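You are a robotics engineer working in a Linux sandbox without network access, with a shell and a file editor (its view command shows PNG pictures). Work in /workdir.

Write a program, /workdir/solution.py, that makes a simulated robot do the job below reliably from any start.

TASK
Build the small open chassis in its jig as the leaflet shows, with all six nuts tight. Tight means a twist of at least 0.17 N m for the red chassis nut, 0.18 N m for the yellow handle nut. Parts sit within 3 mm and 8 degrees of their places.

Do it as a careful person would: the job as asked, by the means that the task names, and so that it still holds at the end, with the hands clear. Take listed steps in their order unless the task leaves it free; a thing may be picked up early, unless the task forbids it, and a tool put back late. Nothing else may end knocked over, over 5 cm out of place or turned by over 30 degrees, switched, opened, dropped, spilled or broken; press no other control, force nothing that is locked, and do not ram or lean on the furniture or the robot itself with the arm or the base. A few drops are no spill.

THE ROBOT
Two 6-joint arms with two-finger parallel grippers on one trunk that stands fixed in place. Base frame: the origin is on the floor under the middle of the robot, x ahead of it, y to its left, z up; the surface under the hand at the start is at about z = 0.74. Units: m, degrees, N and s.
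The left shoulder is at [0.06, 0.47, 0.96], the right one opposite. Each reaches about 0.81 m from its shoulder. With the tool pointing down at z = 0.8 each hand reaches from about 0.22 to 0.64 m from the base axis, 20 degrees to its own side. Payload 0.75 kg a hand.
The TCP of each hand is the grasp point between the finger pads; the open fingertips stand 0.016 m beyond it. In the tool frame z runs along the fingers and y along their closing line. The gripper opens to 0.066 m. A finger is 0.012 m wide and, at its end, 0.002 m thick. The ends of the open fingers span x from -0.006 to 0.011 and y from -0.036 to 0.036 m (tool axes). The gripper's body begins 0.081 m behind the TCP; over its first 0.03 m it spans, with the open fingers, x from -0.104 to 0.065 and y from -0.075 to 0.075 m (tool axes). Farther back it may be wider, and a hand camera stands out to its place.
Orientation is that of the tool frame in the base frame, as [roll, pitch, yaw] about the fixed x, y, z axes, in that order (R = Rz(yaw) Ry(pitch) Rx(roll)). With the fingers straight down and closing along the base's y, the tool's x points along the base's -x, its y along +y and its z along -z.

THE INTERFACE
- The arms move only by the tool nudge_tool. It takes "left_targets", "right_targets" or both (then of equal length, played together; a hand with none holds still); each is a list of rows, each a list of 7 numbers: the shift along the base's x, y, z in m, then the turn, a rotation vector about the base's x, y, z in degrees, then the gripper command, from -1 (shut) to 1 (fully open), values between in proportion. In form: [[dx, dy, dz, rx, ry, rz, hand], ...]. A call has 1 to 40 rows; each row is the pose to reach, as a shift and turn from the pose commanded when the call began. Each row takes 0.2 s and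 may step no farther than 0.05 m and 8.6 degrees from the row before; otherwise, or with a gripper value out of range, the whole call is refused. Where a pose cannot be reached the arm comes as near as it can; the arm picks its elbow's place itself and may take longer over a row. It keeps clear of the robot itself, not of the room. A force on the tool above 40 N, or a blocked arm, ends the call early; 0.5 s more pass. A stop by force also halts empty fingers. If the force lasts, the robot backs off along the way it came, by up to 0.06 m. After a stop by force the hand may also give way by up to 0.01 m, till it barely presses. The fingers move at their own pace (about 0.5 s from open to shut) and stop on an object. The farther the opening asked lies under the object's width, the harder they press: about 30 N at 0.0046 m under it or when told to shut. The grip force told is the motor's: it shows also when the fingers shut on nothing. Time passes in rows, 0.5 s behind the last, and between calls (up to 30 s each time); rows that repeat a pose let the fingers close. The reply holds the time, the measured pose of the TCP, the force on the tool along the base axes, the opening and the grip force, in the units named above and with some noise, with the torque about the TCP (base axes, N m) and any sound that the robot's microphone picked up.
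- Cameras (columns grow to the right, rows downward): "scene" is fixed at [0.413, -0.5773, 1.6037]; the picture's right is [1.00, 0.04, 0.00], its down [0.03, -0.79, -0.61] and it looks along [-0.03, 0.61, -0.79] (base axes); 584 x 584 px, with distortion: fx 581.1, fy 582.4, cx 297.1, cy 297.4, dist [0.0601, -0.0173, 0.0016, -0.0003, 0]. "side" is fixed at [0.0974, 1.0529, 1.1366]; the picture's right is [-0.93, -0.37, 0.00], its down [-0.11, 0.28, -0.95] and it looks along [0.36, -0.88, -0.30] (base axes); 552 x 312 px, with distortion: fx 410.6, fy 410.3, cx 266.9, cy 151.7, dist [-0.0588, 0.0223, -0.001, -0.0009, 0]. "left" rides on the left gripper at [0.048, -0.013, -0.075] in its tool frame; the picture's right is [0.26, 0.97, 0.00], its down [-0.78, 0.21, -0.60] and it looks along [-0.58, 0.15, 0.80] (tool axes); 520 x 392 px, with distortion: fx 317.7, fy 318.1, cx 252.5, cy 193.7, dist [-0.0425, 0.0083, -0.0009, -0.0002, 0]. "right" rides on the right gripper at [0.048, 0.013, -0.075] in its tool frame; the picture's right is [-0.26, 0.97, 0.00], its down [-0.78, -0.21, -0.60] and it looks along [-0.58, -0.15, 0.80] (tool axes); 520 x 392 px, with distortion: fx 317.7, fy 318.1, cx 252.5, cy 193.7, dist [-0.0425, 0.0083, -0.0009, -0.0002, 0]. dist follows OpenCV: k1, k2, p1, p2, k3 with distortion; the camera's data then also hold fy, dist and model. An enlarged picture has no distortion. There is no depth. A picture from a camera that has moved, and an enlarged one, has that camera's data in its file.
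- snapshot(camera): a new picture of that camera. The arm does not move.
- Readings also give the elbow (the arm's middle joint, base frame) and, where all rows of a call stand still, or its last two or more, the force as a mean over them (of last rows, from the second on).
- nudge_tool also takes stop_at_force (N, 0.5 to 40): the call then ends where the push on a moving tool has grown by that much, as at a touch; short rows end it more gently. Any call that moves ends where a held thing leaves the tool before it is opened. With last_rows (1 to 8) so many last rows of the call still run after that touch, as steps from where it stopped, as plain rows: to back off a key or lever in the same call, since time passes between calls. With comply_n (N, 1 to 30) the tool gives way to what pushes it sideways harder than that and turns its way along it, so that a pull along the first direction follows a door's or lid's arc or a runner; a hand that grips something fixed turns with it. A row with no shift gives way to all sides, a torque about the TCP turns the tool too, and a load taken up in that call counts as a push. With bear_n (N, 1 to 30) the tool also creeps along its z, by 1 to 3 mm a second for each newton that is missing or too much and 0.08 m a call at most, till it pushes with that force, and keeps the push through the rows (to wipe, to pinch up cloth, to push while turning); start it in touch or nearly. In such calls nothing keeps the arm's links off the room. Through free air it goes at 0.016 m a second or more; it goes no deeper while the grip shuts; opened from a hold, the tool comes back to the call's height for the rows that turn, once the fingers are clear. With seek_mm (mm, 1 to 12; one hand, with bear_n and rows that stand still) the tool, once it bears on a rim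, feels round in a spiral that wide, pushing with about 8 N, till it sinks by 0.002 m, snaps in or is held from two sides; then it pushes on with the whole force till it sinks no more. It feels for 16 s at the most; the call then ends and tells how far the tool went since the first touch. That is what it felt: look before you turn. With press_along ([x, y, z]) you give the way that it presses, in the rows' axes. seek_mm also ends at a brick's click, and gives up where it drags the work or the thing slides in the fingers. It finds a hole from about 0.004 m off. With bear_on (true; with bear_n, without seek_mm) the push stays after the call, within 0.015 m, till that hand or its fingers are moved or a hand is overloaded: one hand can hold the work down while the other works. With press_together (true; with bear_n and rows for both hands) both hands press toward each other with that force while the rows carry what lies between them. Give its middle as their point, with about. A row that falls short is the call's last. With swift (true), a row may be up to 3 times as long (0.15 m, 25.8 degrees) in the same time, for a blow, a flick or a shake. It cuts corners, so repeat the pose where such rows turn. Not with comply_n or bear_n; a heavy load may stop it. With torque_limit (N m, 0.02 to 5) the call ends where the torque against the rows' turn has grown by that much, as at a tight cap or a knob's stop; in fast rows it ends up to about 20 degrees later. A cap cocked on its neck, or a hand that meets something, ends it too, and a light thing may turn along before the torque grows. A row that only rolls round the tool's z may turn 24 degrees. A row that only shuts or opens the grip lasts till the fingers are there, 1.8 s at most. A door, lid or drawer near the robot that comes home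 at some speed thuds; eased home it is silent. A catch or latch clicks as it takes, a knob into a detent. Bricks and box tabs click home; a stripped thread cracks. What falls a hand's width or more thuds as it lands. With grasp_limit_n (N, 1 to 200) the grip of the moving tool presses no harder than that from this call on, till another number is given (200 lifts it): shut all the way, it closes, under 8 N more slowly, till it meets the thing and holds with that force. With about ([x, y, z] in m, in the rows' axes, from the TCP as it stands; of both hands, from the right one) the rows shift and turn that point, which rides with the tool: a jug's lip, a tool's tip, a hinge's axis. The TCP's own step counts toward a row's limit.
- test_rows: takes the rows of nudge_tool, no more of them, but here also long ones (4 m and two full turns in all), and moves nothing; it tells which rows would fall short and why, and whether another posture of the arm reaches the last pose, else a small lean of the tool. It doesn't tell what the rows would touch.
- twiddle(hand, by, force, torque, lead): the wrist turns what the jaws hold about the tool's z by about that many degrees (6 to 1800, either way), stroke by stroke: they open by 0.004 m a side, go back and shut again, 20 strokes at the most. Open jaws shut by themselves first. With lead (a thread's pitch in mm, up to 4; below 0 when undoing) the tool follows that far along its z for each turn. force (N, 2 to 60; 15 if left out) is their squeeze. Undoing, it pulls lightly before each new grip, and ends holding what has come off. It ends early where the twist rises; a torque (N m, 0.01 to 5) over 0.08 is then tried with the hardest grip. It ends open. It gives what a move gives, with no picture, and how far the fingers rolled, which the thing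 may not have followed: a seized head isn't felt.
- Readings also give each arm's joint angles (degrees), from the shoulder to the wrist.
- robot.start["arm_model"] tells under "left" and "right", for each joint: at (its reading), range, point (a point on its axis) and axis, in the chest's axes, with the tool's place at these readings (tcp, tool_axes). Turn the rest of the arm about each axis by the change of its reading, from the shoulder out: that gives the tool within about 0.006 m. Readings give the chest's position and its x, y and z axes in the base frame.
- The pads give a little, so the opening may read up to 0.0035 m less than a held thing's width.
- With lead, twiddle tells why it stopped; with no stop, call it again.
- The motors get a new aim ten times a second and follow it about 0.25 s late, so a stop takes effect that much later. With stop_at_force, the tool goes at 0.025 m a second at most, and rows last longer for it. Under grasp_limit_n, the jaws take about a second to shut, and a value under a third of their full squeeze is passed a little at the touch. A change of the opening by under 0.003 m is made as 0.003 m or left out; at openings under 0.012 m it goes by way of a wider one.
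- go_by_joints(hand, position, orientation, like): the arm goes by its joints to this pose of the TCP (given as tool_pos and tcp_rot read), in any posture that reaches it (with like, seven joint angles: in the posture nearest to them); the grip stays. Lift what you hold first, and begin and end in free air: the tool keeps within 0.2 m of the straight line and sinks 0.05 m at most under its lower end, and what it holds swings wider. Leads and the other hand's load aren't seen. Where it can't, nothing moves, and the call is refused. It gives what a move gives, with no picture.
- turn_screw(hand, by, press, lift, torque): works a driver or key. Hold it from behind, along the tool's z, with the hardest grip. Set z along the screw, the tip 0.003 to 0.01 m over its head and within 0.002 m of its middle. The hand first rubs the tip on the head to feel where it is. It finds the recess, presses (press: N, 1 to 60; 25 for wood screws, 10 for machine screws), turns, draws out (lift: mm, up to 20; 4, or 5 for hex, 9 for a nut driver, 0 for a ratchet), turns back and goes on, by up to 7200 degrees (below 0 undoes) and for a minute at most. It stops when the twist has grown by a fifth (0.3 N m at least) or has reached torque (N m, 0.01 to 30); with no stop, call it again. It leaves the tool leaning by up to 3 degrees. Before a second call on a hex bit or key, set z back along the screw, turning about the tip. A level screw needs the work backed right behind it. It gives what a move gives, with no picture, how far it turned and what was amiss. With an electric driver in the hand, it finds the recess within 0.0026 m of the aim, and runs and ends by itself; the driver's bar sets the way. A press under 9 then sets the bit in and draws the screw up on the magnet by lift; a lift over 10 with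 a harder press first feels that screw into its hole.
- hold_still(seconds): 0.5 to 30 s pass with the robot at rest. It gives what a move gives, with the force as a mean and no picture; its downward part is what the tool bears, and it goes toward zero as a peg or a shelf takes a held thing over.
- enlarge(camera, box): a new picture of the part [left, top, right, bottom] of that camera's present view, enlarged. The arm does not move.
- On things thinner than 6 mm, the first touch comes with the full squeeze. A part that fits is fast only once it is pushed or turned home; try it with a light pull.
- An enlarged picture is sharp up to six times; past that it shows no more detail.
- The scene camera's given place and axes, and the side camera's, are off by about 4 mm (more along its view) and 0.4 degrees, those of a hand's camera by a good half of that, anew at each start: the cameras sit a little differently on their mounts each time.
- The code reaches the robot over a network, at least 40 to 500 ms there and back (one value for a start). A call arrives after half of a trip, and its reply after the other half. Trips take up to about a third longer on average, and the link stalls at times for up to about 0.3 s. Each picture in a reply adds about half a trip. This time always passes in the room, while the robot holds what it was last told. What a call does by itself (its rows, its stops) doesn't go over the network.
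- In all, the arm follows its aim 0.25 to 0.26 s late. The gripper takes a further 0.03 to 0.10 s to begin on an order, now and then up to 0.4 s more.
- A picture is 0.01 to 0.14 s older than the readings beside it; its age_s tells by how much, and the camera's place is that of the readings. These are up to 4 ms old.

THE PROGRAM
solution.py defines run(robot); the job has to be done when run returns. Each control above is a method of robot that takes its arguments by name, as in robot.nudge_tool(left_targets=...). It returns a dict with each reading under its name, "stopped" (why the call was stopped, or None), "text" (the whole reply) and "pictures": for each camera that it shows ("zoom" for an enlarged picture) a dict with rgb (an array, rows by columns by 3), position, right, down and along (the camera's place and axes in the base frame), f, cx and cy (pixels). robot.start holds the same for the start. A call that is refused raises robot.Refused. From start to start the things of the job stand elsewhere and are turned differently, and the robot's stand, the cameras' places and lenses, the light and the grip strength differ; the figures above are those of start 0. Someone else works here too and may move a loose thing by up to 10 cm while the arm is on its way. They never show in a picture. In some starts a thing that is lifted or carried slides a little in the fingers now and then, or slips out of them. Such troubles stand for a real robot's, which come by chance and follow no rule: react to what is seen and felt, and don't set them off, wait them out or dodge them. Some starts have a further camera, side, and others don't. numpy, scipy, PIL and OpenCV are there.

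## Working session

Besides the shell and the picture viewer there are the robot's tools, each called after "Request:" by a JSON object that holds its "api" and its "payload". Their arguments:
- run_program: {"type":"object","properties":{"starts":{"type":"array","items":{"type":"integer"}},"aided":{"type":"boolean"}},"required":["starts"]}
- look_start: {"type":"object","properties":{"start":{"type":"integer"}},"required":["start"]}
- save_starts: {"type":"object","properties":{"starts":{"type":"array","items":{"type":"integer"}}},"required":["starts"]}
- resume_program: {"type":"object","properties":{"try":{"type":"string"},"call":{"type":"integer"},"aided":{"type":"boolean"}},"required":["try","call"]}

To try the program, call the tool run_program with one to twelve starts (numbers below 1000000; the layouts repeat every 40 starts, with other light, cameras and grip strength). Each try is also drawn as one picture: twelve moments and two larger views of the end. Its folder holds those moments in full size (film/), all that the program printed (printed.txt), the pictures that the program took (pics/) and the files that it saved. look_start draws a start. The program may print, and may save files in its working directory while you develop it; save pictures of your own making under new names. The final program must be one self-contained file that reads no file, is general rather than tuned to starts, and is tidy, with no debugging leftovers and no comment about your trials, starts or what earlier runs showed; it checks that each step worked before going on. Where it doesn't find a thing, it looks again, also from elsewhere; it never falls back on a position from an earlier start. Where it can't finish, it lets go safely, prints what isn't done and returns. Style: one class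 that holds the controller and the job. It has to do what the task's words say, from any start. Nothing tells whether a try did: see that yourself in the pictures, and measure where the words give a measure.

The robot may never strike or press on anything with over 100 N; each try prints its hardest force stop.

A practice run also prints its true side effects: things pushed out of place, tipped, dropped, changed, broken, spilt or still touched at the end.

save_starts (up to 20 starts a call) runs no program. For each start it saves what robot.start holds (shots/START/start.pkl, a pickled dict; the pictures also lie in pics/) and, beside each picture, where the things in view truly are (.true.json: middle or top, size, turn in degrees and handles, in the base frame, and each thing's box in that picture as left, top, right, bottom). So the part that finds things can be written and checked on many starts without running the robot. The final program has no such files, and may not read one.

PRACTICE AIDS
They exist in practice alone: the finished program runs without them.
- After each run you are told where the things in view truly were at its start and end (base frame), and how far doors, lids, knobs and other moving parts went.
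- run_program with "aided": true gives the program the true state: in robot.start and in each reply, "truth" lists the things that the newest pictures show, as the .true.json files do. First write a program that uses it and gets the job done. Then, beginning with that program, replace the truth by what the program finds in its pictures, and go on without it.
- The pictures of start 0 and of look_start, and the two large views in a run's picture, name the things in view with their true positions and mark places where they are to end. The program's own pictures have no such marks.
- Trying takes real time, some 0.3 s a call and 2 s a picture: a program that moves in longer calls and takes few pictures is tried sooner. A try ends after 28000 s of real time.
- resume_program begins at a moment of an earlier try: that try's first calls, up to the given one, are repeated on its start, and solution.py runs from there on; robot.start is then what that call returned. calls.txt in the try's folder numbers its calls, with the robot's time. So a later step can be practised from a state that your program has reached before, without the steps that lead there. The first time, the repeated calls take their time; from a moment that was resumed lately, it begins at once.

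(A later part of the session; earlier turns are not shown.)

```bash
cd /workdir && cat src/a_geom.py src/c_parts.py src/f5_nuts.py
```

```text
"""Builds the small open chassis in its jig with two soft arms that are guided by their cameras."""
import contextlib
import functools
import itertools
from types import SimpleNamespace as Record

import cv2
import numpy as np
from scipy.spatial.transform import Rotation

MM = 1e-3
DEG = np.pi / 180
EX, EZ = np.eye(3)[[0, 2]]
HANDS = ("left", "right")


# ---------------------------------------------------------------- poses

def rot_x(a):
    c, s = np.cos(a), np.sin(a)
    return np.array([[1, 0, 0], [0, c, -s], [0, s, c]])


def rot_y(a):
    c, s = np.cos(a), np.sin(a)
    return np.array([[c, 0, s], [0, 1, 0], [-s, 0, c]])


def rot_z(a):
    c, s = np.cos(a), np.sin(a)
    return np.array([[c, -s, 0], [s, c, 0], [0, 0, 1]])


def pose(position=(0, 0, 0), rotation=None):
    result = np.eye(4)
    result[:3, 3] = position
    if rotation is not None:
        result[:3, :3] = rotation
    return result


def inverse(a):
    return np.linalg.inv(a)


def apply(a, points):
    return np.asarray(points) @ a[:3, :3].T + a[:3, 3]


def difference(a, b):
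    """Shift and rotation vector, in world axes, that lead from pose b to pose a."""
    return np.r_[a[:3, 3] - b[:3, 3], Rotation.from_matrix(a[:3, :3] @ b[:3, :3].T).as_rotvec()]


def moved(a, step):
    """Pose a after a shift and a turn about its own origin, both in world axes."""
    return pose(a[:3, 3] + step[:3], cv2.Rodrigues(np.asarray(step[3:], float))[0] @ a[:3, :3])


def raised(a, height):
    return pose(a[:3, 3] + EZ * height, a[:3, :3])


def between(a, b, share):
    return moved(a, difference(b, a) * share)


def yaw_of(a):
    return np.arctan2(a[1, 0], a[0, 0])


def tilt_of(a):
    return np.arccos(np.clip(a[2, 2], -1, 1))


def wrap(angle, period=2 * np.pi):
    return (angle + period / 2) % period - period / 2


def unit(v):
    return v / np.maximum(np.linalg.norm(v, axis=-1, keepdims=True), 1e-12)


def norm(v):
    return np.linalg.norm(v, axis=-1)


# ---------------------------------------------------------------- the kit (mm; a part's origin is under its middle)

JIG_TOP, FOOT_TOP, STUD_TOP, RAIL, PEG_TOP, POST_TOP, UPRIGHT, COLLAR = 7.4, 14.3, 67.0, 20.0, 29.7, 102.8, 60.0, 4.0


def draw_jig():
    shape = new_shape()
    add_rounded_block(shape, 90, 125, 0, JIG_TOP, 8, 1, WOOD)
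    for x, y in itertools.product((-60, 60), (-90, 90)):
        add_prism(shape, rectangle(x - 16.4, x + 16.4, y - 16.4, y + 16.4), JIG_TOP, JIG_TOP + 5, solid=False,
                  rim=(0.5, 0.7), uprights=0.5)
        add_solid(shape, rectangle(x - 16.4, x + 16.4, y - 16.4, y + 16.4), 0, JIG_TOP + 4.4)
    for y in (-114, 114):
        add_mark(shape, ring(0, y, 4.5, 24), JIG_TOP + 0.5, paint=ANY)
    return finish(shape)


def draw_foot():
    shape = new_shape()
    add_rounded_block(shape, 12, 12, 2.8, FOOT_TOP, 2, 1.3, ANY, foot=1.0)
    add_rounded_block(shape, 12, 12, 0, 2.8, 2, 0.01, BLACK)
    add_stud(shape, 0, 2.97, FOOT_TOP, STUD_TOP, 0.9)
    return finish(shape)


def draw_rail(half):
    shape = new_shape()
    add_prism(shape, rectangle(20 - half, half - 20, -10, 10), 0, RAIL, BLACK, skip=(1, 3), rim=(0.3, 0.7))
    for k in (-1, 1):
        add_prism(shape, rectangle(*sorted((k * (half - 20), k * half)), -10, 10), 0, RAIL, rim=(0.5, 1))
        add_hole(shape, k * (half - 10), 3.3, 0, RAIL)
    return shape


def draw_long_rail():
    shape = draw_rail(100)
    for x in (-35, 35):
        add_stud(shape, x, 2.35, RAIL, PEG_TOP, 0.8)
    return finish(shape)


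def draw_cross_rail():
    shape = draw_rail(70)
    add_stud(shape, 0, 2.4, RAIL, POST_TOP, 0.8)
    for k in (-1, 1):
        add_prism(shape, rectangle(*sorted((k * 10.3, k * 13)), -9.4, 9.4), RAIL, 26.5, rim=(0.3, 0.3), uprights=0.3)
    return finish(shape)


def draw_upright():
    shape = new_shape()
    turns = [rot_z(k * 90 * DEG) for k in range(4)]
    quarter = np.array([[10, -9], [10, -3.5], [2.8, -1], [2.8, 1], [10, 3.5], [10, 9]])
    add_prism(shape, np.vstack([quarter @ turn[:2, :2].T for turn in turns]), 0, UPRIGHT, solid=False, rim=(0.3, 1.5),
              uprights=0.3)
    for turn in turns:
        add_solid(shape, [[1, 2.8], [2.8, 1], [10, 3.5], [10, 9], [9, 10], [3.5, 10]], 0, UPRIGHT, pose(rotation=turn))
    add_solid(shape, rectangle(-4, 4, -4, 4), 0, UPRIGHT)
    bore = np.array([[2.87, -1.43], [2.87, 1.43]])
    add_mark(shape, np.vstack([bore @ turn[:2, :2].T for turn in turns]), UPRIGHT, weight=1.5)
    return finish(shape)


def draw_carrier():
    shape = new_shape()
    add_prism(shape, rectangle(-70, 70, -9, 9), 0, 9, BLUE, rim=(0.7, 1))
    for k in (-1, 1):
        add_hole(shape, k * 60, 3.1, 0, 9)
        add_prism(shape, ring(k * 38, 0, 3.5, 6), 9, 16, rim=(0.5, 0.5), uprights=0.5)
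    return finish(shape)


def draw_handle():
    shape = new_shape()
    for k in (-1, 1):
        add_prism(shape, rectangle(*sorted((k * 79, k * 101)), -10, 10), 0, 10, ORANGE, skip=(2 + k,), rim=(0.7, 1))
        add_hole(shape, k * 90, 3.45, 0, 10)
        add_prism(shape, rectangle(*sorted((k * 64, k * 79)), -8, 8), 0, 10, ORANGE, skip=(1, 3), rim=(0.7, 0.7))
        slope = pose([k * 48.3, 0, 17.6], rot_y(k * np.arctan2(25.2, 31.9)))
        add_prism(shape, rectangle(-20.3, 20.3, -8, 8), -5, 5, ORANGE, slope, skip=(1, 3), rim=(0.1, 0.1))
    add_prism(shape, rectangle(-32.4, 32.4, -8, 8), 25.2, 35.2, ORANGE, skip=(1, 3), rim=(0.3, 0.3))
    return finish(shape)


def draw_nut(radius, height, paint):
    shape = new_shape()
    add_prism(shape, ring(0, 0, radius, 48), COLLAR, height, paint, solid=False, rim=(0.7, 1), uprights=0)
    add_flanks(shape, 0, radius + 0.3, COLLAR, height, paint, 0.5)
    add_flanks(shape, 0, 6.5, 0, COLLAR, paint, 0.3)
    add_mark(shape, ring(0, 0, 6.5, 36), 0, -1, 0.7, ANY)
    add_hole(shape, 0, 3.3, 0, height)
    return finish(shape)


def draw_leaflet():
    shape = new_shape()
    add_prism(shape, rectangle(0, 302, -212, 212), -3, 0, frame=pose(rotation=rot_y(-60 * DEG)), rim=(0, 1), uprights=0)
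    add_solid(shape, [[2, 0], [190, 0], [153, 260]], -212, 212, pose(rotation=rot_x(90 * DEG)))
    return finish(shape, 8 * MM)


def draw_bench():
    """The table and the wall behind it, round the jig that is screwed to it."""
    shape = new_shape()
    add_solid(shape, rectangle(-232, 312, -1200, 1200), -100, 0)
    add_solid(shape, rectangle(305, 500, -1200, 1200), -100, 1000)
    return finish(shape, 1.0)


def draw_stand():
    """The plate that carries the arms and their sockets, in the base frame, with the room that the robot keeps round them."""
    shape = new_shape()
    add_solid(shape, rectangle(-200, 179, -620, 620), 600, 851)
    for y in (-470, 470):
        add_solid(shape, ring(60, y, 85, 8), 850, 910)
        add_solid(shape, ring(60, y, 55, 8), 910, 1010)
    return finish(shape, 25 * MM)


SHAPES = dict(leaflet=draw_leaflet(), bench=draw_bench(), stand=draw_stand(),
              jig=draw_jig(), foot=draw_foot(), long=draw_long_rail(), cross=draw_cross_rail(), upright=draw_upright(),
              carrier=draw_carrier(), handle=draw_handle(), red=draw_nut(11.6, 15, RED), yellow=draw_nut(14.5, 15.8, YELLOW))


def new_body(kind, where):
    return Record(kind=kind, shape=SHAPES[kind], pose=where, place=None, tight=False, tries=[])


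def new_hold(width, tip, spots=(0,), yaws=(0,), cost=0.0, roll=0, level=0):
    """A way to hold a part: over a width, at one of the spots along it, with the fingertips at the height tip.
    For a part that has rolled about its length, this height counts from the given level in the part."""
    return Record(width=width * MM, tip=tip * MM, spots=np.array(spots) * MM, cost=cost, toppled=roll > 0,
                  yaws=np.add.outer((0, 180) if roll else 0, yaws).ravel() * DEG, frame=pose(EZ * level * MM, rot_x(-roll * DEG)))


def new_kind(name, title, paint, core, turns, holes, pegs, seat, meet, places, yaw, rolls, holds):
    """core: the height of a point amid its paint. turns: in how many ways it looks the same. Its holes meet what
    they go over at the height meet and end at seat; its pegs take later parts; its places are in the jig's frame.
    Its rests are the ways it can lie, upright first and then rolled about its length."""
    rests = []
    for roll in (0, *rolls):
        turned = pose(rotation=rot_x(roll * DEG))
        turned[:3, 3] = -apply(turned, EZ * core * MM) * [1, 1, 0] - EZ * apply(turned, SHAPES[name].cloud)[:, 2].min()
        rests.append(Record(pose=turned, turns=1 if roll % 180 else turns))
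    return Record(title=title, paint=paint, core=EZ * core * MM, turns=turns, holds=holds, rests=rests, nut=turns > 4,
                  lever=max(holes[-1], 15 * (turns == 4)) * MM,
                  holes=np.outer(holes, EX) * MM, pegs=np.outer(pegs, EX) * MM, depth=(meet - seat) * MM,
                  places=[pose(np.array([x, y, seat]) * MM, rot_z(yaw * DEG)) for x, y in places])


CORNERS = [(60, 90), (60, -90), (-60, 90), (-60, -90)]
FLANKS, ENDS, BAYS = [(60, 0), (-60, 0)], [(0, 90), (0, -90)], [(0, 35), (0, -35)]
ROUND = range(0, 180, 15)
FOOT_SEAT = 8.25
LONG_SEAT = FOOT_SEAT + FOOT_TOP
CROSS_SEAT = LONG_SEAT + RAIL
STUD_TIP, PEG_TIP, POST_TIP = FOOT_SEAT + STUD_TOP, LONG_SEAT + PEG_TOP, CROSS_SEAT + POST_TOP
FRAME_TOP = CROSS_SEAT + RAIL
HANDLE_SEAT = FRAME_TOP + UPRIGHT
SHELVES = [("foot", LONG_SEAT), ("long", CROSS_SEAT), ("cross", FRAME_TOP), ("carrier", CROSS_SEAT + 9), ("red", FRAME_TOP + 15)]
KINDS = dict(
    foot=new_kind("foot", "foot", ANY, 7, 4, [0], [0], FOOT_SEAT, JIG_TOP + 4, CORNERS, 0, (90, 100), [
        new_hold(24, 7.5), new_hold(6, 25, yaws=range(0, 90, 15), cost=1), new_hold(24, -5, yaws=[90], roll=90, level=7)]),
    long=new_kind("long", "long rail", BLACK, 10, 2, [-90, 90], [-35, 35], LONG_SEAT, STUD_TIP, FLANKS, 90, (90, 45), [
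        new_hold(20, 6, range(-90, 91, 15)), new_hold(5, 21, (-35, 35), ROUND, 9),
        *(new_hold(width, -4, (-80, -60, 0, 60, 80), roll=roll, level=10) for width, roll in ((28, 45), (20, 90)))]),
    cross=new_kind("cross", "cross rail", BLACK, 10, 2, [-60, 60], [0], CROSS_SEAT, STUD_TIP, ENDS, 0, (92, 70, 40), [
        new_hold(20, 6, range(-60, 61, 10)), new_hold(5, 40, [0], ROUND, 5),
        *(new_hold(width, -4, (-55, -35, 35, 55), roll=roll, level=10) for width, roll in ((28, 45), (20, 90)))]),
    red=new_kind("red", "red nut", RED, 9, 24, [0], [], FRAME_TOP, STUD_TIP, CORNERS, 0, (90, 180), [
        new_hold(24, 6), new_hold(24, -6, yaws=[90], roll=90, level=9), new_hold(24, -1, roll=180, level=9)]),
    carrier=new_kind("carrier", "board carrier", BLUE, 4.5, 2, [-60, 60], [], CROSS_SEAT, PEG_TIP, BAYS, 0, (90, 45, 130, 180), [
        new_hold(18, 2.5, range(-60, 61, 10)), new_hold(6.5, 9.5, (-38, 38), ROUND, 4),
        *(new_hold(9 if roll == 90 else 18, -5, (-55, -20, 0, 20, 55), roll=roll, level=4.5) for roll in (45, 90, 130, 180))]),
    upright=new_kind("upright", "upright", ANY, 30, 4, [0], [], FRAME_TOP, POST_TIP, ENDS, 0, (90,), [
        new_hold(20, 44), *(new_hold(20, -6, yaws=[90], cost=level / 20, roll=90, level=level) for level in (15, 30, 45))]),
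    handle=new_kind("handle", "handle", ORANGE, 30, 2, [-90, 90], [], HANDLE_SEAT, POST_TIP, [(0, 0)], 90, (92, 60, 30, 180), [
        new_hold(16, 24, range(-24, 25, 8)), new_hold(10, -4, (-90, -72, 72, 90), roll=90, level=5),
        *(new_hold(width, tip, (-20, 20), roll=roll, level=30)
          for width, tip, roll in ((18, -7, 45), (10, -4, 90), (16, -2, 180)))]),
    yellow=new_kind("yellow", "yellow nut", YELLOW, 9, 24, [0], [], HANDLE_SEAT + 10, POST_TIP, ENDS, 0, (90, 180), [
        new_hold(30, 6), new_hold(30, -7, yaws=[90], roll=90, level=10), new_hold(30, -1, roll=180, level=10)]))


def like_turns(name):
    """The turns about its upright axis that leave a part looking the same."""
    return np.array([pose(rotation=rot_z(2 * np.pi * k / KINDS[name].turns)) for k in range(KINDS[name].turns)])


def is_toppled(part):
    return bool(tilt_of(part.pose) > (45 if KINDS[part.kind].turns > 2 else 25) * DEG)


def core_of(part):
    return apply(part.pose, KINDS[part.kind].core)



    # ------------------------------------------------------------ turning nuts

    @staticmethod
    def nut_tools(centre, lean, yaws):
        """Tool poses round a nut whose underside is at the centre; an upright tool only rolls from one to the next."""
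        pad = np.array([3.5 * np.sin(lean), 0, 13]) * MM
        return [pose(centre + EZ * NUT_GRIP - turn @ pad, turn) for turn in (tool_turn(yaw, lean) for yaw in yaws)]

    def best_strokes(self, nut):
        """The hand, the lean and the clockwise run of yaws for turning a nut: from one of its flats to the next if that
        can be, then with room to spare, without raising the shoulder, and as long as can be. What has failed counts for less.
        A stretched arm jitters, so the long strokes of an upright hand need a well bent elbow."""
        seat, scene, step = (self.jig.pose @ nut.place)[:3, 3], self.scene(nut), 2 * DEG
        gap, yaws, best = KINDS[nut.kind].holds[0].width + 7 * MM, -step * np.arange(180), Record(worth=10 * DEG, arm=None)
        for arm, lean in itertools.product(self.arms.values(), np.array([0, *range(10, 61, 5)]) * DEG):
            tools = self.nut_tools(seat + EZ * 3 * MM, lean, yaws)
            q = np.array([self.joints_to(arm, tool) for tool in tools])
            q_above = self.rough_joints(arm, np.array([backed(tool, 0.035) for tool in tools]))
            elbow = np.minimum(q[:, 2] - (33 if lean else 46) * DEG, q_above[:, 2] - 26 * DEG)
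            room, change = np.minimum(leeway(q) - 2 * DEG, elbow / 3) / DEG * MM, q - np.roll(q, 1, 0)
            room[np.abs(change).max(1) > 3 * step] = 0
            for k in np.nonzero(room > 0)[0]:
                room[k] = min(room[k], clearance(self.hand_bodies(arm, tools[k], gap), scene) - 2 * MM)
            for margin, sinking in itertools.product(np.array([0, 1, 2, 3]) * MM, (True, False)):
                tight = np.nonzero(np.tile((room <= margin) | sinking & (change[:, 1] < -0.01 * DEG), 2))[0]
                k = np.diff(tight).argmax()
                span = (tight[k + 1] - tight[k] - 2) * step
                worth = min(span, FLAT) + margin / MM * 0.8 * DEG + 0.02 * span - 0.05 * lean + 3 * DEG * sinking
                worth -= 8 * DEG * nut.tries.count((arm.hand, lean))
                if worth > best.worth:
                    best = Record(worth=worth, arm=arm, lean=lean, gap=gap, start=-step * (tight[k] + 1), span=span)
        if best.arm is None:
            raise RuntimeError(f"no hand can turn the {KINDS[nut.kind].title}")
        spare = best.span % FLAT if best.span > FLAT else 0
        best.start, best.span = best.start - spare / 2, best.span - spare
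        best.lead = PITCH * max(best.span, FLAT) / (2 * np.pi)
        return best

    def swing(self, strokes, centre, first, last, learn=0.0):
        """Turns the hand about a nut from one angle of the stroke to another; tells the twist felt against it.
        While the fingers grip, the shoulder bears down on the nut, lest the hand's jitter lift a foot out of its pocket."""
        arm, swift = strokes.arm, bool(strokes.lean == 0 and abs(last - first) > 2 * FLAT)
        angles = first + np.sign(last - first) * paced(abs(last - first), (21 if swift else 7.6) * DEG)
        path = [self.joints_to(arm, tool) + BEARING * (arm.grip == -1)
                for tool in self.nut_tools(centre, strokes.lean, strokes.start - angles)]
        self.follow(arm, path + path[-1:], learn=learn, swift=swift)
        return arm.torque[2]

    def let_go(self, strokes):
        """Opens the fingers from a nut, still half bearing on it."""
        strokes.arm.grip = grip_for(strokes.gap)
        self.play(strokes.arm, [strokes.arm.aim - BEARING / 2] * 2)

    def swing_back(self, strokes, centre):
        self.let_go(strokes)
        self.swing(strokes, centre, strokes.span, 0, learn=0.2)
        self.close_in(strokes.arm, *self.nut_tools(centre, strokes.lean, [strokes.start]), 3.5 * MM)

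    def line_up(self, strokes, nut, angle):
        """Measures the nut and brings the open fingers round it, at an angle of the stroke."""
        self.measure(strokes.arm, nut, self.jig.pose @ nut.place)
        self.close_in(strokes.arm, *self.nut_tools(nut.pose[:3, 3], strokes.lean, [strokes.start - angle]), 2.2 * MM)

    def nut_height(self, nut):
        return nut.pose[2, 3] - (self.jig.pose @ nut.place)[2, 3]

    def run_down(self, strokes, nut):
        """Spins a nut down its thread with a light grip till it is nearly seated or sinks no more."""
        stalls = 0
        while stalls < 3:
            height = self.nut_height(nut)
            count = int(min(height - 0.6 * len(nut.tries) * MM, 2 * MM) / strokes.lead)
            if count < 1:
                return
            for _ in range(count):
                self.set_gap(strokes.arm, 0, rows=1, grasp_limit_n=RUNNING_GRIP)
                self.swing(strokes, nut.pose[:3, 3], 0, strokes.span)
                if strokes.arm.gap < 0.75 * KINDS[nut.kind].holds[0].width:
                    raise RuntimeError(f"the fingers have slipped off the {KINDS[nut.kind].title}")
                nut.pose = raised(nut.pose, -0.8 * strokes.lead)
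                self.swing_back(strokes, nut.pose[:3, 3])
            self.line_up(strokes, nut, 0)
            if height - self.nut_height(nut) < 0.3 * count * strokes.lead:
                if self.nut_height(nut) < SEATED:
                    return
                stalls += 1
                self.shake_down(strokes, nut)

    def shake_down(self, strokes, nut):
        """Wriggles a nut while bearing on it, so that it finds its thread, and a lifted foot its pocket."""
        arm, centre = strokes.arm, pose(nut.pose[:3, 3])
        self.set_gap(arm, 0, rows=3, grasp_limit_n=200)
        self.wriggle(arm, inverse(arm.tool) @ centre, raised(centre, -5 * MM), 0.05, 4 * MM)
        self.let_go(strokes)
        self.line_up(strokes, nut, 0)

    def pull_tight(self, strokes, nut):
        """Turns a nut on in small steps with the hardest grip, till the twist beyond the joints' friction is ample,
        or the nut forces the fingers apart, or it has held against several strokes. Tells whether it came to that."""
        arm, centre, held = strokes.arm, nut.pose[:3, 3], 0
        steps = list(itertools.pairwise(np.linspace(0, strokes.span, int(strokes.span / (7.6 * DEG)) + 2)))
        friction = max(self.swing(strokes, centre, first, last) for first, last in steps[:6])
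        self.swing(strokes, centre, steps[:6][-1][1], 0)
        for _ in range(int((max(self.nut_height(nut), 0) + 0.8 * MM) / PITCH * 2 * np.pi / strokes.span) + 1):
            self.set_gap(arm, 0, rows=3, grasp_limit_n=200)
            least, most = arm.gap, 0
            for first, last in steps:
                twist = self.swing(strokes, centre, first, last) - friction
                least, most = min(least, arm.gap), max(most, twist)
                if twist > AMPLE_TWIST or (twist > FELT_TWIST and arm.gap > least + 0.6 * MM):
                    return True
                if arm.gap < 0.8 * KINDS[nut.kind].holds[0].width:
                    return False
            held += most > FELT_TWIST
            if held == 4:
                return True
            nut.pose = raised(nut.pose, -np.clip(self.nut_height(nut), 0, 0.8 * strokes.lead))
            centre = nut.pose[:3, 3]
            self.swing_back(strokes, centre)
        return False

    def tighten(self, nut):
        """Comes down on the nut in mid stroke, where there is most room, rehearses the stroke, and turns the nut tight."""
        strokes, seat = self.best_strokes(nut), self.jig.pose @ nut.place
        arm, self.focus, middle = strokes.arm, seat[:3, 3], strokes.span / 2
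        nut.tries = nut.tries + [(arm.hand, strokes.lean)]
        self.park(self.other(arm))
        tool = self.nut_tools(nut.pose[:3, 3], strokes.lean, [strokes.start - middle])[0]
        self.travel(arm, self.joints_to(arm, backed(tool, 0.035)), strokes.gap)
        self.line_up(strokes, nut, middle)
        for first, last in itertools.pairwise((middle, 0, strokes.span, 0)):
            self.swing(strokes, nut.pose[:3, 3], first, last, learn=0.3)
        self.line_up(strokes, nut, 0)
        self.run_down(strokes, nut)
        resisted = self.pull_tight(strokes, nut)
        self.let_go(strokes)
        self.withdraw(arm)
        self.measure(arm, nut, seat)
        nut.tight = resisted and self.nut_height(nut) < min(0.7 + 0.5 * len(nut.tries), 2.5) * MM
        if not nut.tight:
            raise RuntimeError(f"the {KINDS[nut.kind].title} has not come tight")
```

```bash
cd /workdir && cat src/d_vision.py src/f3_planning.py; cat z7.py; cat dbg.py; ls
```

```text
# ---------------------------------------------------------------- looking at edges
# A view is a picture with a pinhole lens; its eye holds the camera's pose (x right, y down, z ahead),
# and its screens are the parts of the robot as they stood when it was taken.

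def project(view, points):
    local = apply(inverse(view.eye.pose), points)
    depth = np.maximum(local[..., 2], 1e-3)
    return local[..., :2] / depth[..., None] * view.f + view.centre, depth


def in_picture(view, pixels, border=0):
    size = np.array(view.rgb.shape[1::-1])
    return ((pixels >= border) & (pixels <= size - 1 - border)).all(-1)


def world_solids(bodies):
    """Planes, middles and sizes of the bodies' solids; a body's blur is how much larger it is taken to be."""
    planes, middles, reaches = [], [], []
    for body in bodies:
        normals = body.shape.planes[..., :3] @ body.pose[:3, :3].T
        grow = getattr(body, "blur", -0.3 * MM)
        planes.append(np.dstack([normals, body.shape.planes[..., 3] + normals @ body.pose[:3, 3] + grow]))
        middles.append(apply(body.pose, body.shape.middles))
        reaches.append(body.shape.reaches + 2 * max(grow, 0))
    return np.vstack(planes), np.vstack(middles), np.concatenate(reaches)


def hidden(points, origin, solids):
    """Which points a solid hides from the origin; one that holds the origin hides nothing."""
    planes, middles, reaches = solids
    rays = points - origin
    length = norm(rays)
    ahead = unit(rays) @ (middles - origin).T
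    near = (norm(middles - origin) ** 2 - ahead ** 2 < reaches ** 2) & (ahead > -reaches)
    ray, solid = np.nonzero(near & (ahead - reaches < length[:, None]))
    rate = np.einsum("nkj,nj->nk", planes[solid, :, :3], rays[ray])
    rate[np.abs(rate) < 1e-12] = 1e-12
    share = (planes[..., 3] - planes[..., :3] @ origin)[solid] / rate
    enter = np.where(rate < 0, share, 0).max(1)
    leave = np.where(rate > 0, share, 1).min(1)
    result = np.zeros(len(points), bool)
    result[ray[(enter > 0) & (enter < np.minimum(leave, 1))]] = True
    return result


def outline_points(shape, origin, pick):
    """Where the picked edge samples show from an origin in the shape's frame, and to which side their paint lies."""
    point, tangent, face1, face2 = shape.point[pick], shape.tangent[pick], shape.face1[pick], shape.face2[pick]
    radius, side = shape.radius[pick], shape.side[pick]
    sight = unit(origin - point)
    facing1, facing2 = (sight * face1).sum(1), (sight * face2).sum(1)
    across = unit(np.cross(tangent, sight))
    mark = (face1 * face2).sum(1) > 0.9999
    middle = unit(face1 + face2)
    outward = across * np.where(side != 0, side, np.where(mark, 1, np.sign((across * middle).sum(1))))[:, None]
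    crease = (np.minimum(facing1, facing2) > 0) & ~mark
    shown = (np.maximum(facing1, facing2) > np.where(mark, 0.15, 0.03)) | (side != 0)
    point = point + radius[:, None] * np.where(crease[:, None], middle, outward)
    weight = shape.weight[pick] * np.where(crease & (radius > 0.5 * MM), 0.15, 1.0)
    weight = weight * np.where(crease & np.isin(shape.paint[pick], (BLACK, SLATE)), 0.2, 1.0)
    return point, outward, shown, crease, weight


def visible_samples(view, body, solids, spacing=3.0):
    """The body's edge samples that the view should show, thinned to about one in so many pixels."""
    shape, origin = body.shape, view.eye.pose[:3, 3]
    scale = view.f * MM / max(norm(origin - body.pose[:3, 3]), 0.05)
    share = min(1.0, scale / spacing)
    pick = np.nonzero((np.arange(len(shape.point)) * 0.618034) % 1 < share)[0]
    local, outward, shown, crease, weight = outline_points(shape, apply(inverse(body.pose), origin), pick)
    world = apply(body.pose, local)
    pixels, depth = project(view, world)
    keep = np.nonzero(shown & (depth > 0.02) & in_picture(view, pixels, 4))[0]
    if solids is not None and len(keep):
        keep = keep[~hidden(world[keep], origin, solids)]
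    ahead = project(view, world[keep] + 0.1 * MM * shape.tangent[pick[keep]] @ body.pose[:3, :3].T)[0]
    aside = project(view, world[keep] + 0.1 * MM * outward[keep] @ body.pose[:3, :3].T)[0]
    run = unit(ahead - pixels[keep])
    normal = np.c_[run[:, 1], -run[:, 0]]
    normal *= np.where(((aside - pixels[keep]) * normal).sum(1) < 0, -1, 1)[:, None]
    return Record(view=view, body=body, pick=pick[keep], local=local[keep], pixels=pixels[keep], normal=normal,
                  paint=shape.paint[pick[keep]], crease=crease[keep], weight=weight[keep], scale=view.f / depth[keep])


def paint_match(paint, rgb):
    """How well colours (0 to 255, last axis) fit a paint, from 0 to 1; wood may be bleached by too much light."""
    r, g, b = np.moveaxis(rgb + 8.0, -1, 0)
    if paint == RED:
        value = np.minimum(r / g - 1.33, (b / g - 0.68) * 4)
    elif paint == YELLOW:
        value = np.minimum(g / b - 1.55, (g / r - 0.62) * 5)
    elif paint == BLUE:
        value = b / r - 1.45
    elif paint == ORANGE:
        value = np.minimum(np.minimum(r / g - 1.3, g / b - 1.05), (0.7 - g / r) * 5) * 1.5
    elif paint == WOOD:
        value = np.minimum(np.maximum((r / b - 1.1) * 3, (r - 256) / 20), np.minimum((g / r - 0.72) * 5, 2.2 - r / b))
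    elif paint in (BLACK, SLATE):
        value = ((80 if paint == BLACK else 120) - np.maximum(np.maximum(r, g), b)) / 60
    else:
        return np.ones(rgb.shape[:-1], np.float32)
    return np.clip(value / 0.35, 0, 1)


def find_steps(samples, reach, count=4):
    """Searches across each sample for steps in colour; adds their offsets (pixels) and their merits."""
    half = int(np.ceil(reach)) + 3
    offsets = np.arange(-half, half + 1)
    spots = (samples.pixels[:, None] + offsets[:, None] * samples.normal[:, None]).astype(np.float32)
    run = samples.normal[:, None, ::-1].astype(np.float32) * np.float32([1.2, -1.2])
    colour = sum(cv2.remap(samples.view.smooth, spots + k * run, None, cv2.INTER_LINEAR, borderMode=cv2.BORDER_REPLICATE)
                 for k in (-1, 0, 1)) / 3
    slope = norm(colour[:, 2:] - colour[:, :-2])
    before, middle, after = slope[:, 1:-3], slope[:, 2:-2], slope[:, 3:-1]
    inner, outer = colour[:, 1:-5], colour[:, 5:-1]
    contrast = np.maximum(middle - samples.view.grain, 0) / (25 + colour[:, 3:-3].mean(-1))
    merit = contrast ** 2 / (contrast ** 2 + 0.1 ** 2) * (middle >= before) * (middle > after)
    for paint in np.unique(samples.paint[samples.paint != ANY]):
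        rows = samples.paint == paint
        inside, outside = inner[rows], outer[rows]
        if paint == DARKER:
            fit = inside.sum(-1) < outside.sum(-1)
        else:
            beyond = paint_match(paint, outside)
            if paint == BLACK:
                beyond = inside.sum(-1) > outside.sum(-1)
            fit = paint_match(paint, inside) * np.where(samples.crease[rows, None], beyond, 1 - 0.7 * beyond)
        merit[rows] *= 0.03 + 0.97 * fit
    place = offsets[3:-3] + np.clip(0.5 * (after - before) / np.maximum(2 * middle - before - after, 1e-6), -0.5, 0.5)
    best = np.argsort(-merit, axis=1)[:, :count]
    samples.offset = np.take_along_axis(place, best, 1)
    samples.merit = np.take_along_axis(merit, best, 1)


def match_steps(samples, spread):
    """Soft match of samples to their steps: misfit (pixels), trust in it, and the samples' world points."""
    world = apply(samples.body.pose, samples.local)
    slid = ((project(samples.view, world)[0] - samples.pixels) * samples.normal).sum(1)
    gaps = samples.offset - slid[:, None]
    odds = samples.merit * np.exp(-0.5 * (gaps / spread[:, None]) ** 2)
    total = odds.sum(1)
    return (odds * gaps).sum(1) / (total + 1e-12), total / (total + 0.2), world


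def fit_edges(views, bodies, priors, others=(), start=3 * MM, spacing=3.0):
    """Moves bodies and eyes till the bodies' edges lie on those in the views.

    priors: (thing, expected pose, its covariance) for each body or eye that may move; others only hide things.
    Leaves on each of these its covariance, and on each body the share and number of samples that were found."""
    slot = {id(thing): 6 * k for k, (thing, _, _) in enumerate(priors)}
    width = start
    while True:
        last = width < 0.3 * MM
        screens = [world_solids([*bodies, *others, *view.screens]) for view in views]
        sets = [visible_samples(view, body, solids, spacing if width < 1.5 * MM else 2 * spacing)
                for view, solids in zip(views, screens) for body in bodies]
        sets = [s for s in sets if len(s.pick)]
        for samples in sets:
            find_steps(samples, np.clip(2.5 * width * samples.scale.mean(), 3, 70))
        for shrink in (1.0, 0.85, 0.7, 0.6, 0.5):
            matrix, vector = np.zeros((6 * len(priors),) * 2), np.zeros(6 * len(priors))
            for thing, expected, covariance in priors:
                span = slice(slot[id(thing)], slot[id(thing)] + 6)
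                matrix[span, span] = np.linalg.inv(covariance)
                vector[span] = matrix[span, span] @ difference(expected, thing.pose)
            for samples in sets:
                spread = np.maximum(width * shrink * samples.scale, 0.8)
                samples.misfit, samples.trust, world = match_steps(samples, spread)
                eye = samples.view.eye
                tilt = (samples.normal * (samples.pixels - samples.view.centre)).sum(1) / samples.view.f
                push = (np.c_[samples.normal, -tilt] * samples.scale[:, None]) @ eye.pose[:3, :3].T
                free = [(thing, sign) for thing, sign in ((samples.body, 1), (eye, -1)) if id(thing) in slot]
                if not free:
                    continue
                rows = np.hstack([sign * np.c_[push, np.cross(world - thing.pose[:3, 3], push)] for thing, sign in free])
                index = np.concatenate([slot[id(thing)] + np.arange(6) for thing, _ in free])
                weight = samples.weight * samples.trust / (spread ** 2 + (0.25 * MM * samples.scale) ** 2)
                matrix[np.ix_(index, index)] += rows.T @ (rows * weight[:, None])
                vector[index] += rows.T @ (weight * samples.misfit)
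            step = np.linalg.solve(matrix, vector)
            for thing, _, _ in priors:
                thing.pose = moved(thing.pose, step[slot[id(thing)]:slot[id(thing)] + 6])
        if last:
            break
        width *= 0.5
    covariance = np.linalg.inv(matrix)
    for thing, _, _ in priors:
        span = slice(slot[id(thing)], slot[id(thing)] + 6)
        thing.covariance = covariance[span, span]
    for thing in [*bodies, *(v.eye for v in views)]:
        own = [s for s in sets if thing is s.body or thing is s.view.eye]
        thing.seen = sum((s.weight * s.trust).sum() for s in own)
        thing.match = thing.seen / (sum(s.weight.sum() for s in own) + 5)
    return sets


def make_view(picture, eye, screens):
    rgb = np.ascontiguousarray(picture["rgb"][..., :3])
    smooth = cv2.GaussianBlur(rgb.astype(np.float32), (0, 0), 0.7)
    grain = 1.2 * np.median(norm(smooth[::4, 2::2] - smooth[::4, :-2:2]))
    return Record(rgb=rgb, smooth=smooth, grain=grain, eye=eye, screens=screens, f=picture["f"],
                  centre=np.array([picture["cx"], picture["cy"]]))


def camera_pose(picture):
    axes = np.array([picture["right"], picture["down"], picture["along"]], float).T
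    return pose(picture["position"], Rotation.from_matrix(axes).as_matrix())


def aim_roughly(view, body, span):
    """Turns the view's eye by the picture shift, up to span at the body, that lays most of its edges on edges."""
    samples = visible_samples(view, body, None, 4)
    if len(samples.pick) < 10:
        return
    reach = int(span * samples.scale.mean())
    slopes = cv2.Sobel(view.smooth, -1, 1, 0), cv2.Sobel(view.smooth, -1, 0, 1)
    sector = np.round(np.arctan2(samples.normal[:, 1], samples.normal[:, 0]) / np.pi * 8).astype(int) % 8
    votes = np.zeros((2 * reach + 1,) * 2, np.float32)
    for k in range(8):
        edges = np.pad(cv2.GaussianBlur(edge_strength(view.smooth, slopes, k * np.pi / 8), (0, 0), 2.0), reach)
        for (u, v), weight in zip(samples.pixels[sector == k].round().astype(int), samples.weight[sector == k]):
            votes += weight * edges[v:v + 2 * reach + 1, u:u + 2 * reach + 1]
    down, right = (np.array(np.unravel_index(votes.argmax(), votes.shape)) - reach) / view.f
    view.eye.pose = moved(view.eye.pose, np.r_[0, 0, 0, view.eye.pose[:3, :3] @ [down, -right, 0]])


def edge_strength(image, slopes, angle):
    """From 0 to 1, how clearly the image steps along the given direction."""
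    c, s = np.float32(np.cos(angle)), np.float32(np.sin(angle))
    along, across = norm(slopes[0] * c + slopes[1] * s), norm(slopes[1] * c - slopes[0] * s)
    contrast = np.maximum(along - across, 0) / (25 + image.mean(-1))
    return contrast / (contrast + 0.5)


def plan_view(view, height, xs, ys):
    """The view laid flat on a level plane; rows run along xs, columns along ys. Also tells which cells it holds."""
    points = np.stack(np.broadcast_arrays(xs[:, None], ys[None], height), -1)
    pixels, depth = project(view, points)
    image = cv2.remap(view.smooth, pixels.astype(np.float32), None, cv2.INTER_LINEAR, borderMode=cv2.BORDER_REPLICATE)
    return image, in_picture(view, pixels) & (depth > 0.02)


def box_corners(body):
    return apply(body.pose, list(itertools.product(*zip(body.shape.low, body.shape.high))))


def on_table(shift, turn, height=1e-5, tilt=1e-5):
    """The covariance of a pose that is free mainly in the table's plane."""
    return np.diag([shift, shift, height, tilt, tilt, turn]) ** 2


def in_space(shift, turn):
    return on_table(shift, turn, shift, turn)


def lying_doubt(part, shift, turn):
    """The covariance of a loose part's pose; one that is not level may be off in height and tilt, too."""
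    return on_table(shift, turn, 1.5 * MM, 5 * DEG) if tilt_of(part.pose) > DEG else on_table(shift, turn)


    # ------------------------------------------------------------ planning

    def furniture(self):
        return [STAND, new_body("bench", self.jig.pose), self.jig, self.leaflet]

    def standing(self, *left_out):
        """The parts that stand on the table or in the jig."""
        left_out = [*left_out, *(arm.held for arm in self.arms.values())]
        return [part for part in self.parts if not any(part is other for other in left_out)]

    def scene(self, *left_out):
        return obstacles(self.furniture() + self.standing(*left_out))

    def hand_bodies(self, arm, tool, gap):
        return [Record(shape=shape, pose=tool, blur=0) for shape in (draw_gripper(round(gap / MM)), CAMERA_SHAPES[arm.hand])]

    def hand_room(self, arm, tool, gap, scene):
        """How clear the hand is of a scene. The robot itself keeps it off its stand, and goes by its readings in that."""
        told = arm.shoulder @ forward(self.joints_to(arm, tool))
        return min(clearance(self.hand_bodies(arm, tool, gap), scene, 8 * MM),
                   clearance(self.hand_bodies(arm, told, gap), obstacles([STAND]), 4 * MM) + 4 * MM)
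< truncated lines 282-284 >
...on, with what it holds."""
        bodies = self.arm_bodies(arm, q)[:3]
        return bodies + ([new_body(arm.held.kind, bodies[0].pose @ arm.grasp)] if arm.held else [])

    def rough_joints(self, arm, tools):
        return joints_for(inverse(arm.base) @ tools) - arm.errors[:6]

    def reach_costs(self, arm, tools, rise):
        """The strain of reaching tool poses from above; fingers that do not close along the level add to it."""
        above = tools.copy()
        above[..., 2, 3] += rise
        q, q_above = self.rough_joints(arm, tools), self.rough_joints(arm, above)
        costs = np.maximum(strain(q), strain(q_above)) + 100 * rise * tools[..., 2, 1] ** 2
        return np.where(np.abs(q - q_above).max(-1) < 60 * DEG, costs, np.inf)

    def new_stop(self, grasps, where, rise, play, scene, cost=0.0, place=None, part=None):
        """A spot where a part is taken or left, with the open fingers' play on each side.
        It knows the tool's pose for each grasp and each like way of turning the part there."""
        tools = where @ like_turns(grasps.name) @ grasps.poses[:, None]
        return Record(grasps=grasps, where=where, play=play, scene=scene, cost=cost, place=place, part=part, known={},
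                      tools=tools, reach={hand: self.reach_costs(arm, tools, rise) for hand, arm in self.arms.items()})

    def source_stop(self, part, play):
        return self.new_stop(grasps_for(part.kind, is_toppled(part)), part.pose, 0.1, play, self.scene(part), part=part)

    def best_turn(self, stop, hand, grasp):
        """The cost and the tool pose of the best way to use a grasp at a stop, crowding counted in."""
        if (hand, grasp) not in stop.known:
            best, costs = (np.inf, None), stop.reach[hand][grasp]
            for turn in np.argsort(costs):
                if costs[turn] >= best[0]:
                    break
                tool, gap = stop.tools[grasp, turn], stop.grasps.widths[grasp] + 2 * stop.play
                room = self.hand_room(self.arms[hand], tool, gap, stop.scene)
                cost = costs[turn] + 0.4 * (8 * MM / room - 1) ** 1.5 if room > LEAST_ROOM else np.inf
                best = min(best, (cost, tool), key=lambda option: option[0])
            stop.known[hand, grasp] = best
        return stop.known[hand, grasp]

    def grasp_cost(self, grasps, hand, grasp, extra=0):
        """How awkward a grasp is, with an extra that stays on it; infinite if the part itself is in the gripper's way."""
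        key = grasps.name, grasps.toppled, hand, grasp
        if key not in self.grasp_costs:
            hands = self.hand_bodies(self.arms[hand], grasps.poses[grasp], grasps.widths[grasp] + 8 * MM)
            room = clearance(hands, obstacles([new_body(grasps.name, np.eye(4))]))
            self.grasp_costs[key] = grasps.costs[grasp] + (0 if room > 3.5 * MM else 3 if room > 0.3 * MM else np.inf)
        self.grasp_costs[key] += extra
        return self.grasp_costs[key]

    def shun(self, carry, extra):
        """Makes a grasp and those like it dearer, as they stay unless it works out."""
        for grasp, tool in enumerate(carry.source.grasps.poses):
            if norm(difference(tool, carry.grasp) * [1, 1, 1, 0.1, 0.1, 0.1]) < 0.022:
                self.grasp_cost(carry.source.grasps, carry.arm.hand, grasp, extra)

    def best_carry(self, sources, targets, bound=np.inf):
        """The cheapest way for one hand to take a part from a source to a target, or None."""
        options, best = [], None
        for source, target, hand in itertools.product(sources, targets, HANDS):
            least = source.grasps.costs + source.reach[hand].min(1) + target.reach[hand].min(1) + source.cost + target.cost
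            options += [(least[grasp], source, target, hand, grasp) for grasp in np.nonzero(least < bound)[0]]
        for least, source, target, hand, grasp in sorted(options, key=lambda option: option[0]):
            if least >= bound:
                break
            cost = self.grasp_cost(source.grasps, hand, grasp) + source.cost + target.cost
            for stop in (source, target):
                cost += self.best_turn(stop, hand, grasp)[0] if cost < bound else 0
            if cost < bound:
                bound = cost
                best = Record(cost=cost, arm=self.arms[hand], source=source, target=target, grasp=source.grasps.poses[grasp],
                              width=source.grasps.widths[grasp], take=source.known[hand, grasp][1], tries=0)
        return best

    def place_stop(self, grasps, place, scene):
        return self.new_stop(grasps, self.jig.pose @ place, KINDS[grasps.name].depth + 0.03, RELEASE_PLAY, scene, place=place)

    def free_stops(self, part, grasps, rest=None):
        """Stops on the table, clear of everything, where a part can be put down, upright or in another resting pose.
        Half of them lie where both hands reach best, the others are spread out."""
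        rest = rest or KINDS[part.kind].rests[0]
        around, scene = obstacles([self.jig, self.leaflet] + self.standing(part)), self.scene(part)
        yaws, options = np.arange(0, 360 / rest.turns, 22.5) * DEG, []
        for spot, yaw in itertools.product(level_grid(np.arange(-0.19, 0.1, 0.02), np.arange(-0.42, 0.43, 0.02)), yaws):
            body = new_body(part.kind, self.jig.pose @ pose(spot, rot_z(yaw)) @ rest.pose)
            corners = apply(inverse(self.jig.pose), box_corners(body))
            if corners[:, 0].min() > -0.215 and np.abs(corners[:, 1]).max() < 0.51:
                options.append(body)
        central = sorted(options, key=lambda body: body.pose[0, 3] + 1.5 * abs(body.pose[1, 3]))
        spread = [options[k] for k in np.argsort(np.arange(len(options)) * 0.618034 % 1)]
        stops = []
        for bodies in (central, spread):
            rooms = ((body, clearance([body], around, 25 * MM)) for body in bodies)
            for body, room in itertools.islice((pair for pair in rooms if pair[1] > 10 * MM), 40):
                stops.append(self.new_stop(grasps, body.pose, 0.1, OPEN_PLAY, scene, 0.5 * (25 * MM / room - 1)))
        return stops

    def best_chain(self, sources, target):
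        """The first carry of the cheapest way from a source to a target: direct, or by way of a rest on the table."""
        best = self.best_carry(sources, [target])
        bound = best.cost if best else np.inf
        for source in sources if bound > RELAY_COST else []:
            for stop in self.free_stops(source.part, source.grasps):
                second = self.best_carry([stop], [target], bound - RELAY_COST)
                first = second and self.best_carry([source], [stop], bound - RELAY_COST - second.cost)
                if first:
                    best, bound = first, first.cost + second.cost + RELAY_COST
        return best

    def carries(self, name):
        """Next carries for a kind of part, or None where one cannot be done: toward its places, else lifting a toppled one
        to set it up again, else to a free spot, else taking a neighbour out of the way.
        What lies on the jig goes first, and so do the places farthest off."""
        on_jig = [part for part in self.loose(name) if self.over_jig(core_of(part))]
        parts = on_jig or self.loose(name)
        for play in (OPEN_PLAY, RELEASE_PLAY):
            sources = [self.source_stop(part, play) for part in parts if not is_toppled(part)]
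            for place in sorted(self.open_places(name), key=self.remoteness, reverse=True):
                yield self.best_chain(sources, self.place_stop(grasps_for(name), place, self.scene(*on_jig)))
            for source in (self.source_stop(part, play) for part in parts if is_toppled(part)):
                yield self.best_carry([source], [source])
            for source in sources:
                yield self.best_carry([source], self.free_stops(source.part, source.grasps))
        for spot in (core_of(parts[0]), self.jig.pose[:3, 3]):
            for other in sorted(self.loose(), key=lambda other: norm(core_of(other) - spot))[:4]:
                source = self.source_stop(other, OPEN_PLAY)
                stops = [stop for stop in self.free_stops(other, source.grasps) if norm(stop.where[:3, 3] - spot) > 0.2]
                yield self.best_carry([source], [source] if is_toppled(other) else stops)

    def plan(self, name):
        carry = next(filter(None, self.carries(name)), None)
        if carry is None:
            raise RuntimeError(f"no hand can get at a {KINDS[name].title}")
        return carry

    def remoteness(self, place):
        return min(norm(arm.base[:2, 3] - (self.jig.pose @ place)[:2, 3]) for arm in self.arms.values())

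    def landing(self, arm, rests):
        """The place for the held part and its pose there: as planned if the grasp as it now is allows, else in one of the
        rests on the table, else None. The fingers are judged a little drawn back, since their tips may be flush with the
        part's underside."""
        part, carry = arm.held, arm.carry
        grasp = pose(EZ * 3.5 * MM) @ arm.grasp
        grasps = Record(name=part.kind, poses=inverse(grasp)[None], widths=[carry.width])

        def options():
            if carry.target.place is not None and carry.tries < TRIES_PER_GRASP:
                yield [self.place_stop(grasps, carry.target.place, self.scene())]
            if carry.target.place is None and carry.target is not carry.source:
                yield [self.new_stop(grasps, carry.target.where, 0.1, RELEASE_PLAY, self.scene())]
            for rest in rests:
                yield self.free_stops(part, grasps, rest)
        for stops in options():
            stop = min(stops, key=lambda stop: stop.cost + self.best_turn(stop, arm.hand, 0)[0], default=None)
            if stop and stop.known[arm.hand, 0][1] is not None:
                return Record(place=stop.place, goal=stop.known[arm.hand, 0][1] @ grasp)
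        return None

    def way_back(self, arm):
        """The landing for a held part that can rest nowhere: as it hangs, just over the spot that it was taken from."""
        tool = arm.carry.take
        height = self.lowest(arm, self.joints_to(arm, tool))
        sink = min(height, 0) if self.over_jig(tool[:3, 3]) else height
        return Record(place=None, goal=raised(tool @ arm.grasp, 2 * MM - sink))

    def meeting(self, giver):
        """The other hand's way to take a held part from its top, high between the shoulders, or None.
        It comes with the posture in which the part is offered."""
        part, taker, best = giver.held, self.other(giver), None
        heading, scene = -np.sign(giver.base[1, 3]) * 90, self.scene()
        for height, yaw, lean, roll in itertools.product((0.26, 0.38), (-30, 0, 30), (30, 45, 60, 75, 90), (-90, 0, 90, 180)):
            turn = tool_turn((heading + yaw) * DEG, lean * DEG) @ rot_z(roll * DEG)
            tool = pose([self.jig.pose[0, 3] - 0.13, 0, TABLE + height], turn)
            q = self.joints_to(giver, tool)
            cost = strain(q) + strain(self.joints_to(giver, tool @ STAND_OFF)) + height
            if cost < 3 and clearance(self.moving_bodies(giver, q), scene, 0.04) > 0.03:
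                stop = self.new_stop(grasps_for(part.kind), tool @ giver.grasp, 0, OPEN_PLAY,
                                     obstacles(self.furniture() + self.arm_bodies(giver, q)), cost / 2, part=part)
                stop.reach[giver.hand] += np.inf
                stop.reach[taker.hand] += self.reach_costs(taker, stop.tools @ STAND_OFF, 0)
                stop.posture = q
                carry = self.best_carry([stop], [stop], best.cost if best else np.inf)
                if carry and clearance(self.moving_bodies(taker, self.joints_to(taker, carry.take))[2:], stop.scene, 0.04) > 0.03:
                    best = carry
        return best

from dbg import *
import collections
for d in sorted(glob.glob('runs/04[13]_*')):
    d=d[5:]; M=collections.defaultdict(list); E=[]
    for f in sorted(glob.glob(f'runs/{d}/state_*'),key=lambda f:int(f.split('_')[-3])):
        s=X.load(Record(),f)
        for p in s.placed():
            off=inverse(s.jig.pose@p.place)@p.pose; M[p.kind].append((np.abs(off[:2,3]).max()/MM,abs(wrap(yaw_of(off),np.pi/2))/DEG))
        E.append(apply(inverse(s.eyes['scene'].pose),s.jig.pose[:3,3])/MM)
    E=np.array(E); E-=np.median(E,0)
    print(d,' '.join('%s %.1f/%.1f'%(k,*np.max(v,0)) if k not in('red','yellow') else '%s %.1f'%(k,np.max(v,0)[0]) for k,v in M.items()),'scene',f1(np.abs(E).max(0)))
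s=state('043_start275',1049)
for p in s.placed(): print(p.kind,f1(p.place[:2,3]/MM),f1((p.pose-s.jig.pose@p.place)[:2,3]/MM),'%.1f'%(wrap(yaw_of(inverse(s.jig.pose)@p.pose),np.pi/2)/DEG))
from dev import *
exec(open('/workdir/expbase.py').read())
def log(*a): print(*a)
def state(d,call): return X.load(Record(),glob.glob(f'runs/{d}/state_{call}_*')[0])

from util import loadpic
def picmap(d):
    calls=[int(l.split()[0]) for l in open(f'runs/{d}/calls.txt') if l.split()[3:4]==['enlarge']]
    pics=sorted(glob.glob(f'runs/{d}/pics/*_zoom.png'),key=lambda f:int(f.split('/')[-1].split('_')[0]))
    return dict(zip(calls[-len(pics):],pics))
class Replay:
    """gives stored replies by call number"""
    class Refused(Exception): pass
    def __init__(s,d,x):
        s.pics=picmap(d); s.x=x; s.replies={}
        if os.path.exists(f'runs/{d}/replies.pkl'):
            f=open(f'runs/{d}/replies.pkl','rb')
            try:
                while True: k,r=pickle.load(f); s.replies[k]=r
            except EOFError: pass
    def enlarge(s,**k): return dict(pictures=dict(zoom=loadpic(s.pics[s.x.ncall])))
    def __getattr__(s,name):
        return lambda **k: s.replies[s.x.ncall]
def replay(d,call):
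    s=state(d,call); s.robot=Replay(d,s); s.save=False; return s
def at_picture(s,arm,call):
    p=loadpic(s.robot.pics[call]); arm.q=joints_for(inverse(arm.shoulder)@camera_pose(p)@inverse(arm.given_mount)); s.update_tool(arm); s.ncall=call-1
__pycache__
a1.py
build.py
c1.py
c2.py
c3.py
c4.py
c5.py
c6.py
cal1.py
cal2.py
cal3.py
dbg.py
dev.py
devtools.py
dimfit.py
dimparts.py
dims.py
dimshapes.py
dimviews.pkl
e10.py
e11.py
e12.py
e13.py
e14.py
e15.py
e16.py
e17.py
e18.py
e19.py
ed.py
exp1.py
exp2.py
exp3.py
exp4.py
exp5.py
exp6.py
exp7.py
exp8.py
exp9.py
expbase.py
fing.py
j0.py
jigs.pkl
joined.py
kin0.py
lag1.py
lag2.py
lag3.py
lag4.py
lag5.py
lag6.py
lf.sh
lg.sh
n1.py
n2.py
n3.py
o1.py
p1.py
p2.py
p3.py
p4.py
p5.py
p6.py
p7.py
p8.py
pics
pulls.py
q1.py
q2.py
r1.py
r10.py
r11.py
r12.py
r13.py
r14.py
r15.py
r16.py
r17.py
r18.py
r19.py
r2.py
r3.py
r4.py
r5.py
r6.py
r7.py
r8.py
r9.py
rect.py
runs
s1.py
s2.py
s3.py
s4.py
s5.py
shots
sk.py
smoke.py
smoke2.py
smoke3.py
solution.py
solution_042.py
src
src_old1
src_old2
src_old3
src_old4
src_old5
src_old6
src_old7
src_spin
st.py
start0
t1.py
t2.py
t3.py
util.py
v1.py
v2.py
v3.py
z1.py
z2.py
z3.py
z4.py
z5.py
z6.py
z7.py
```

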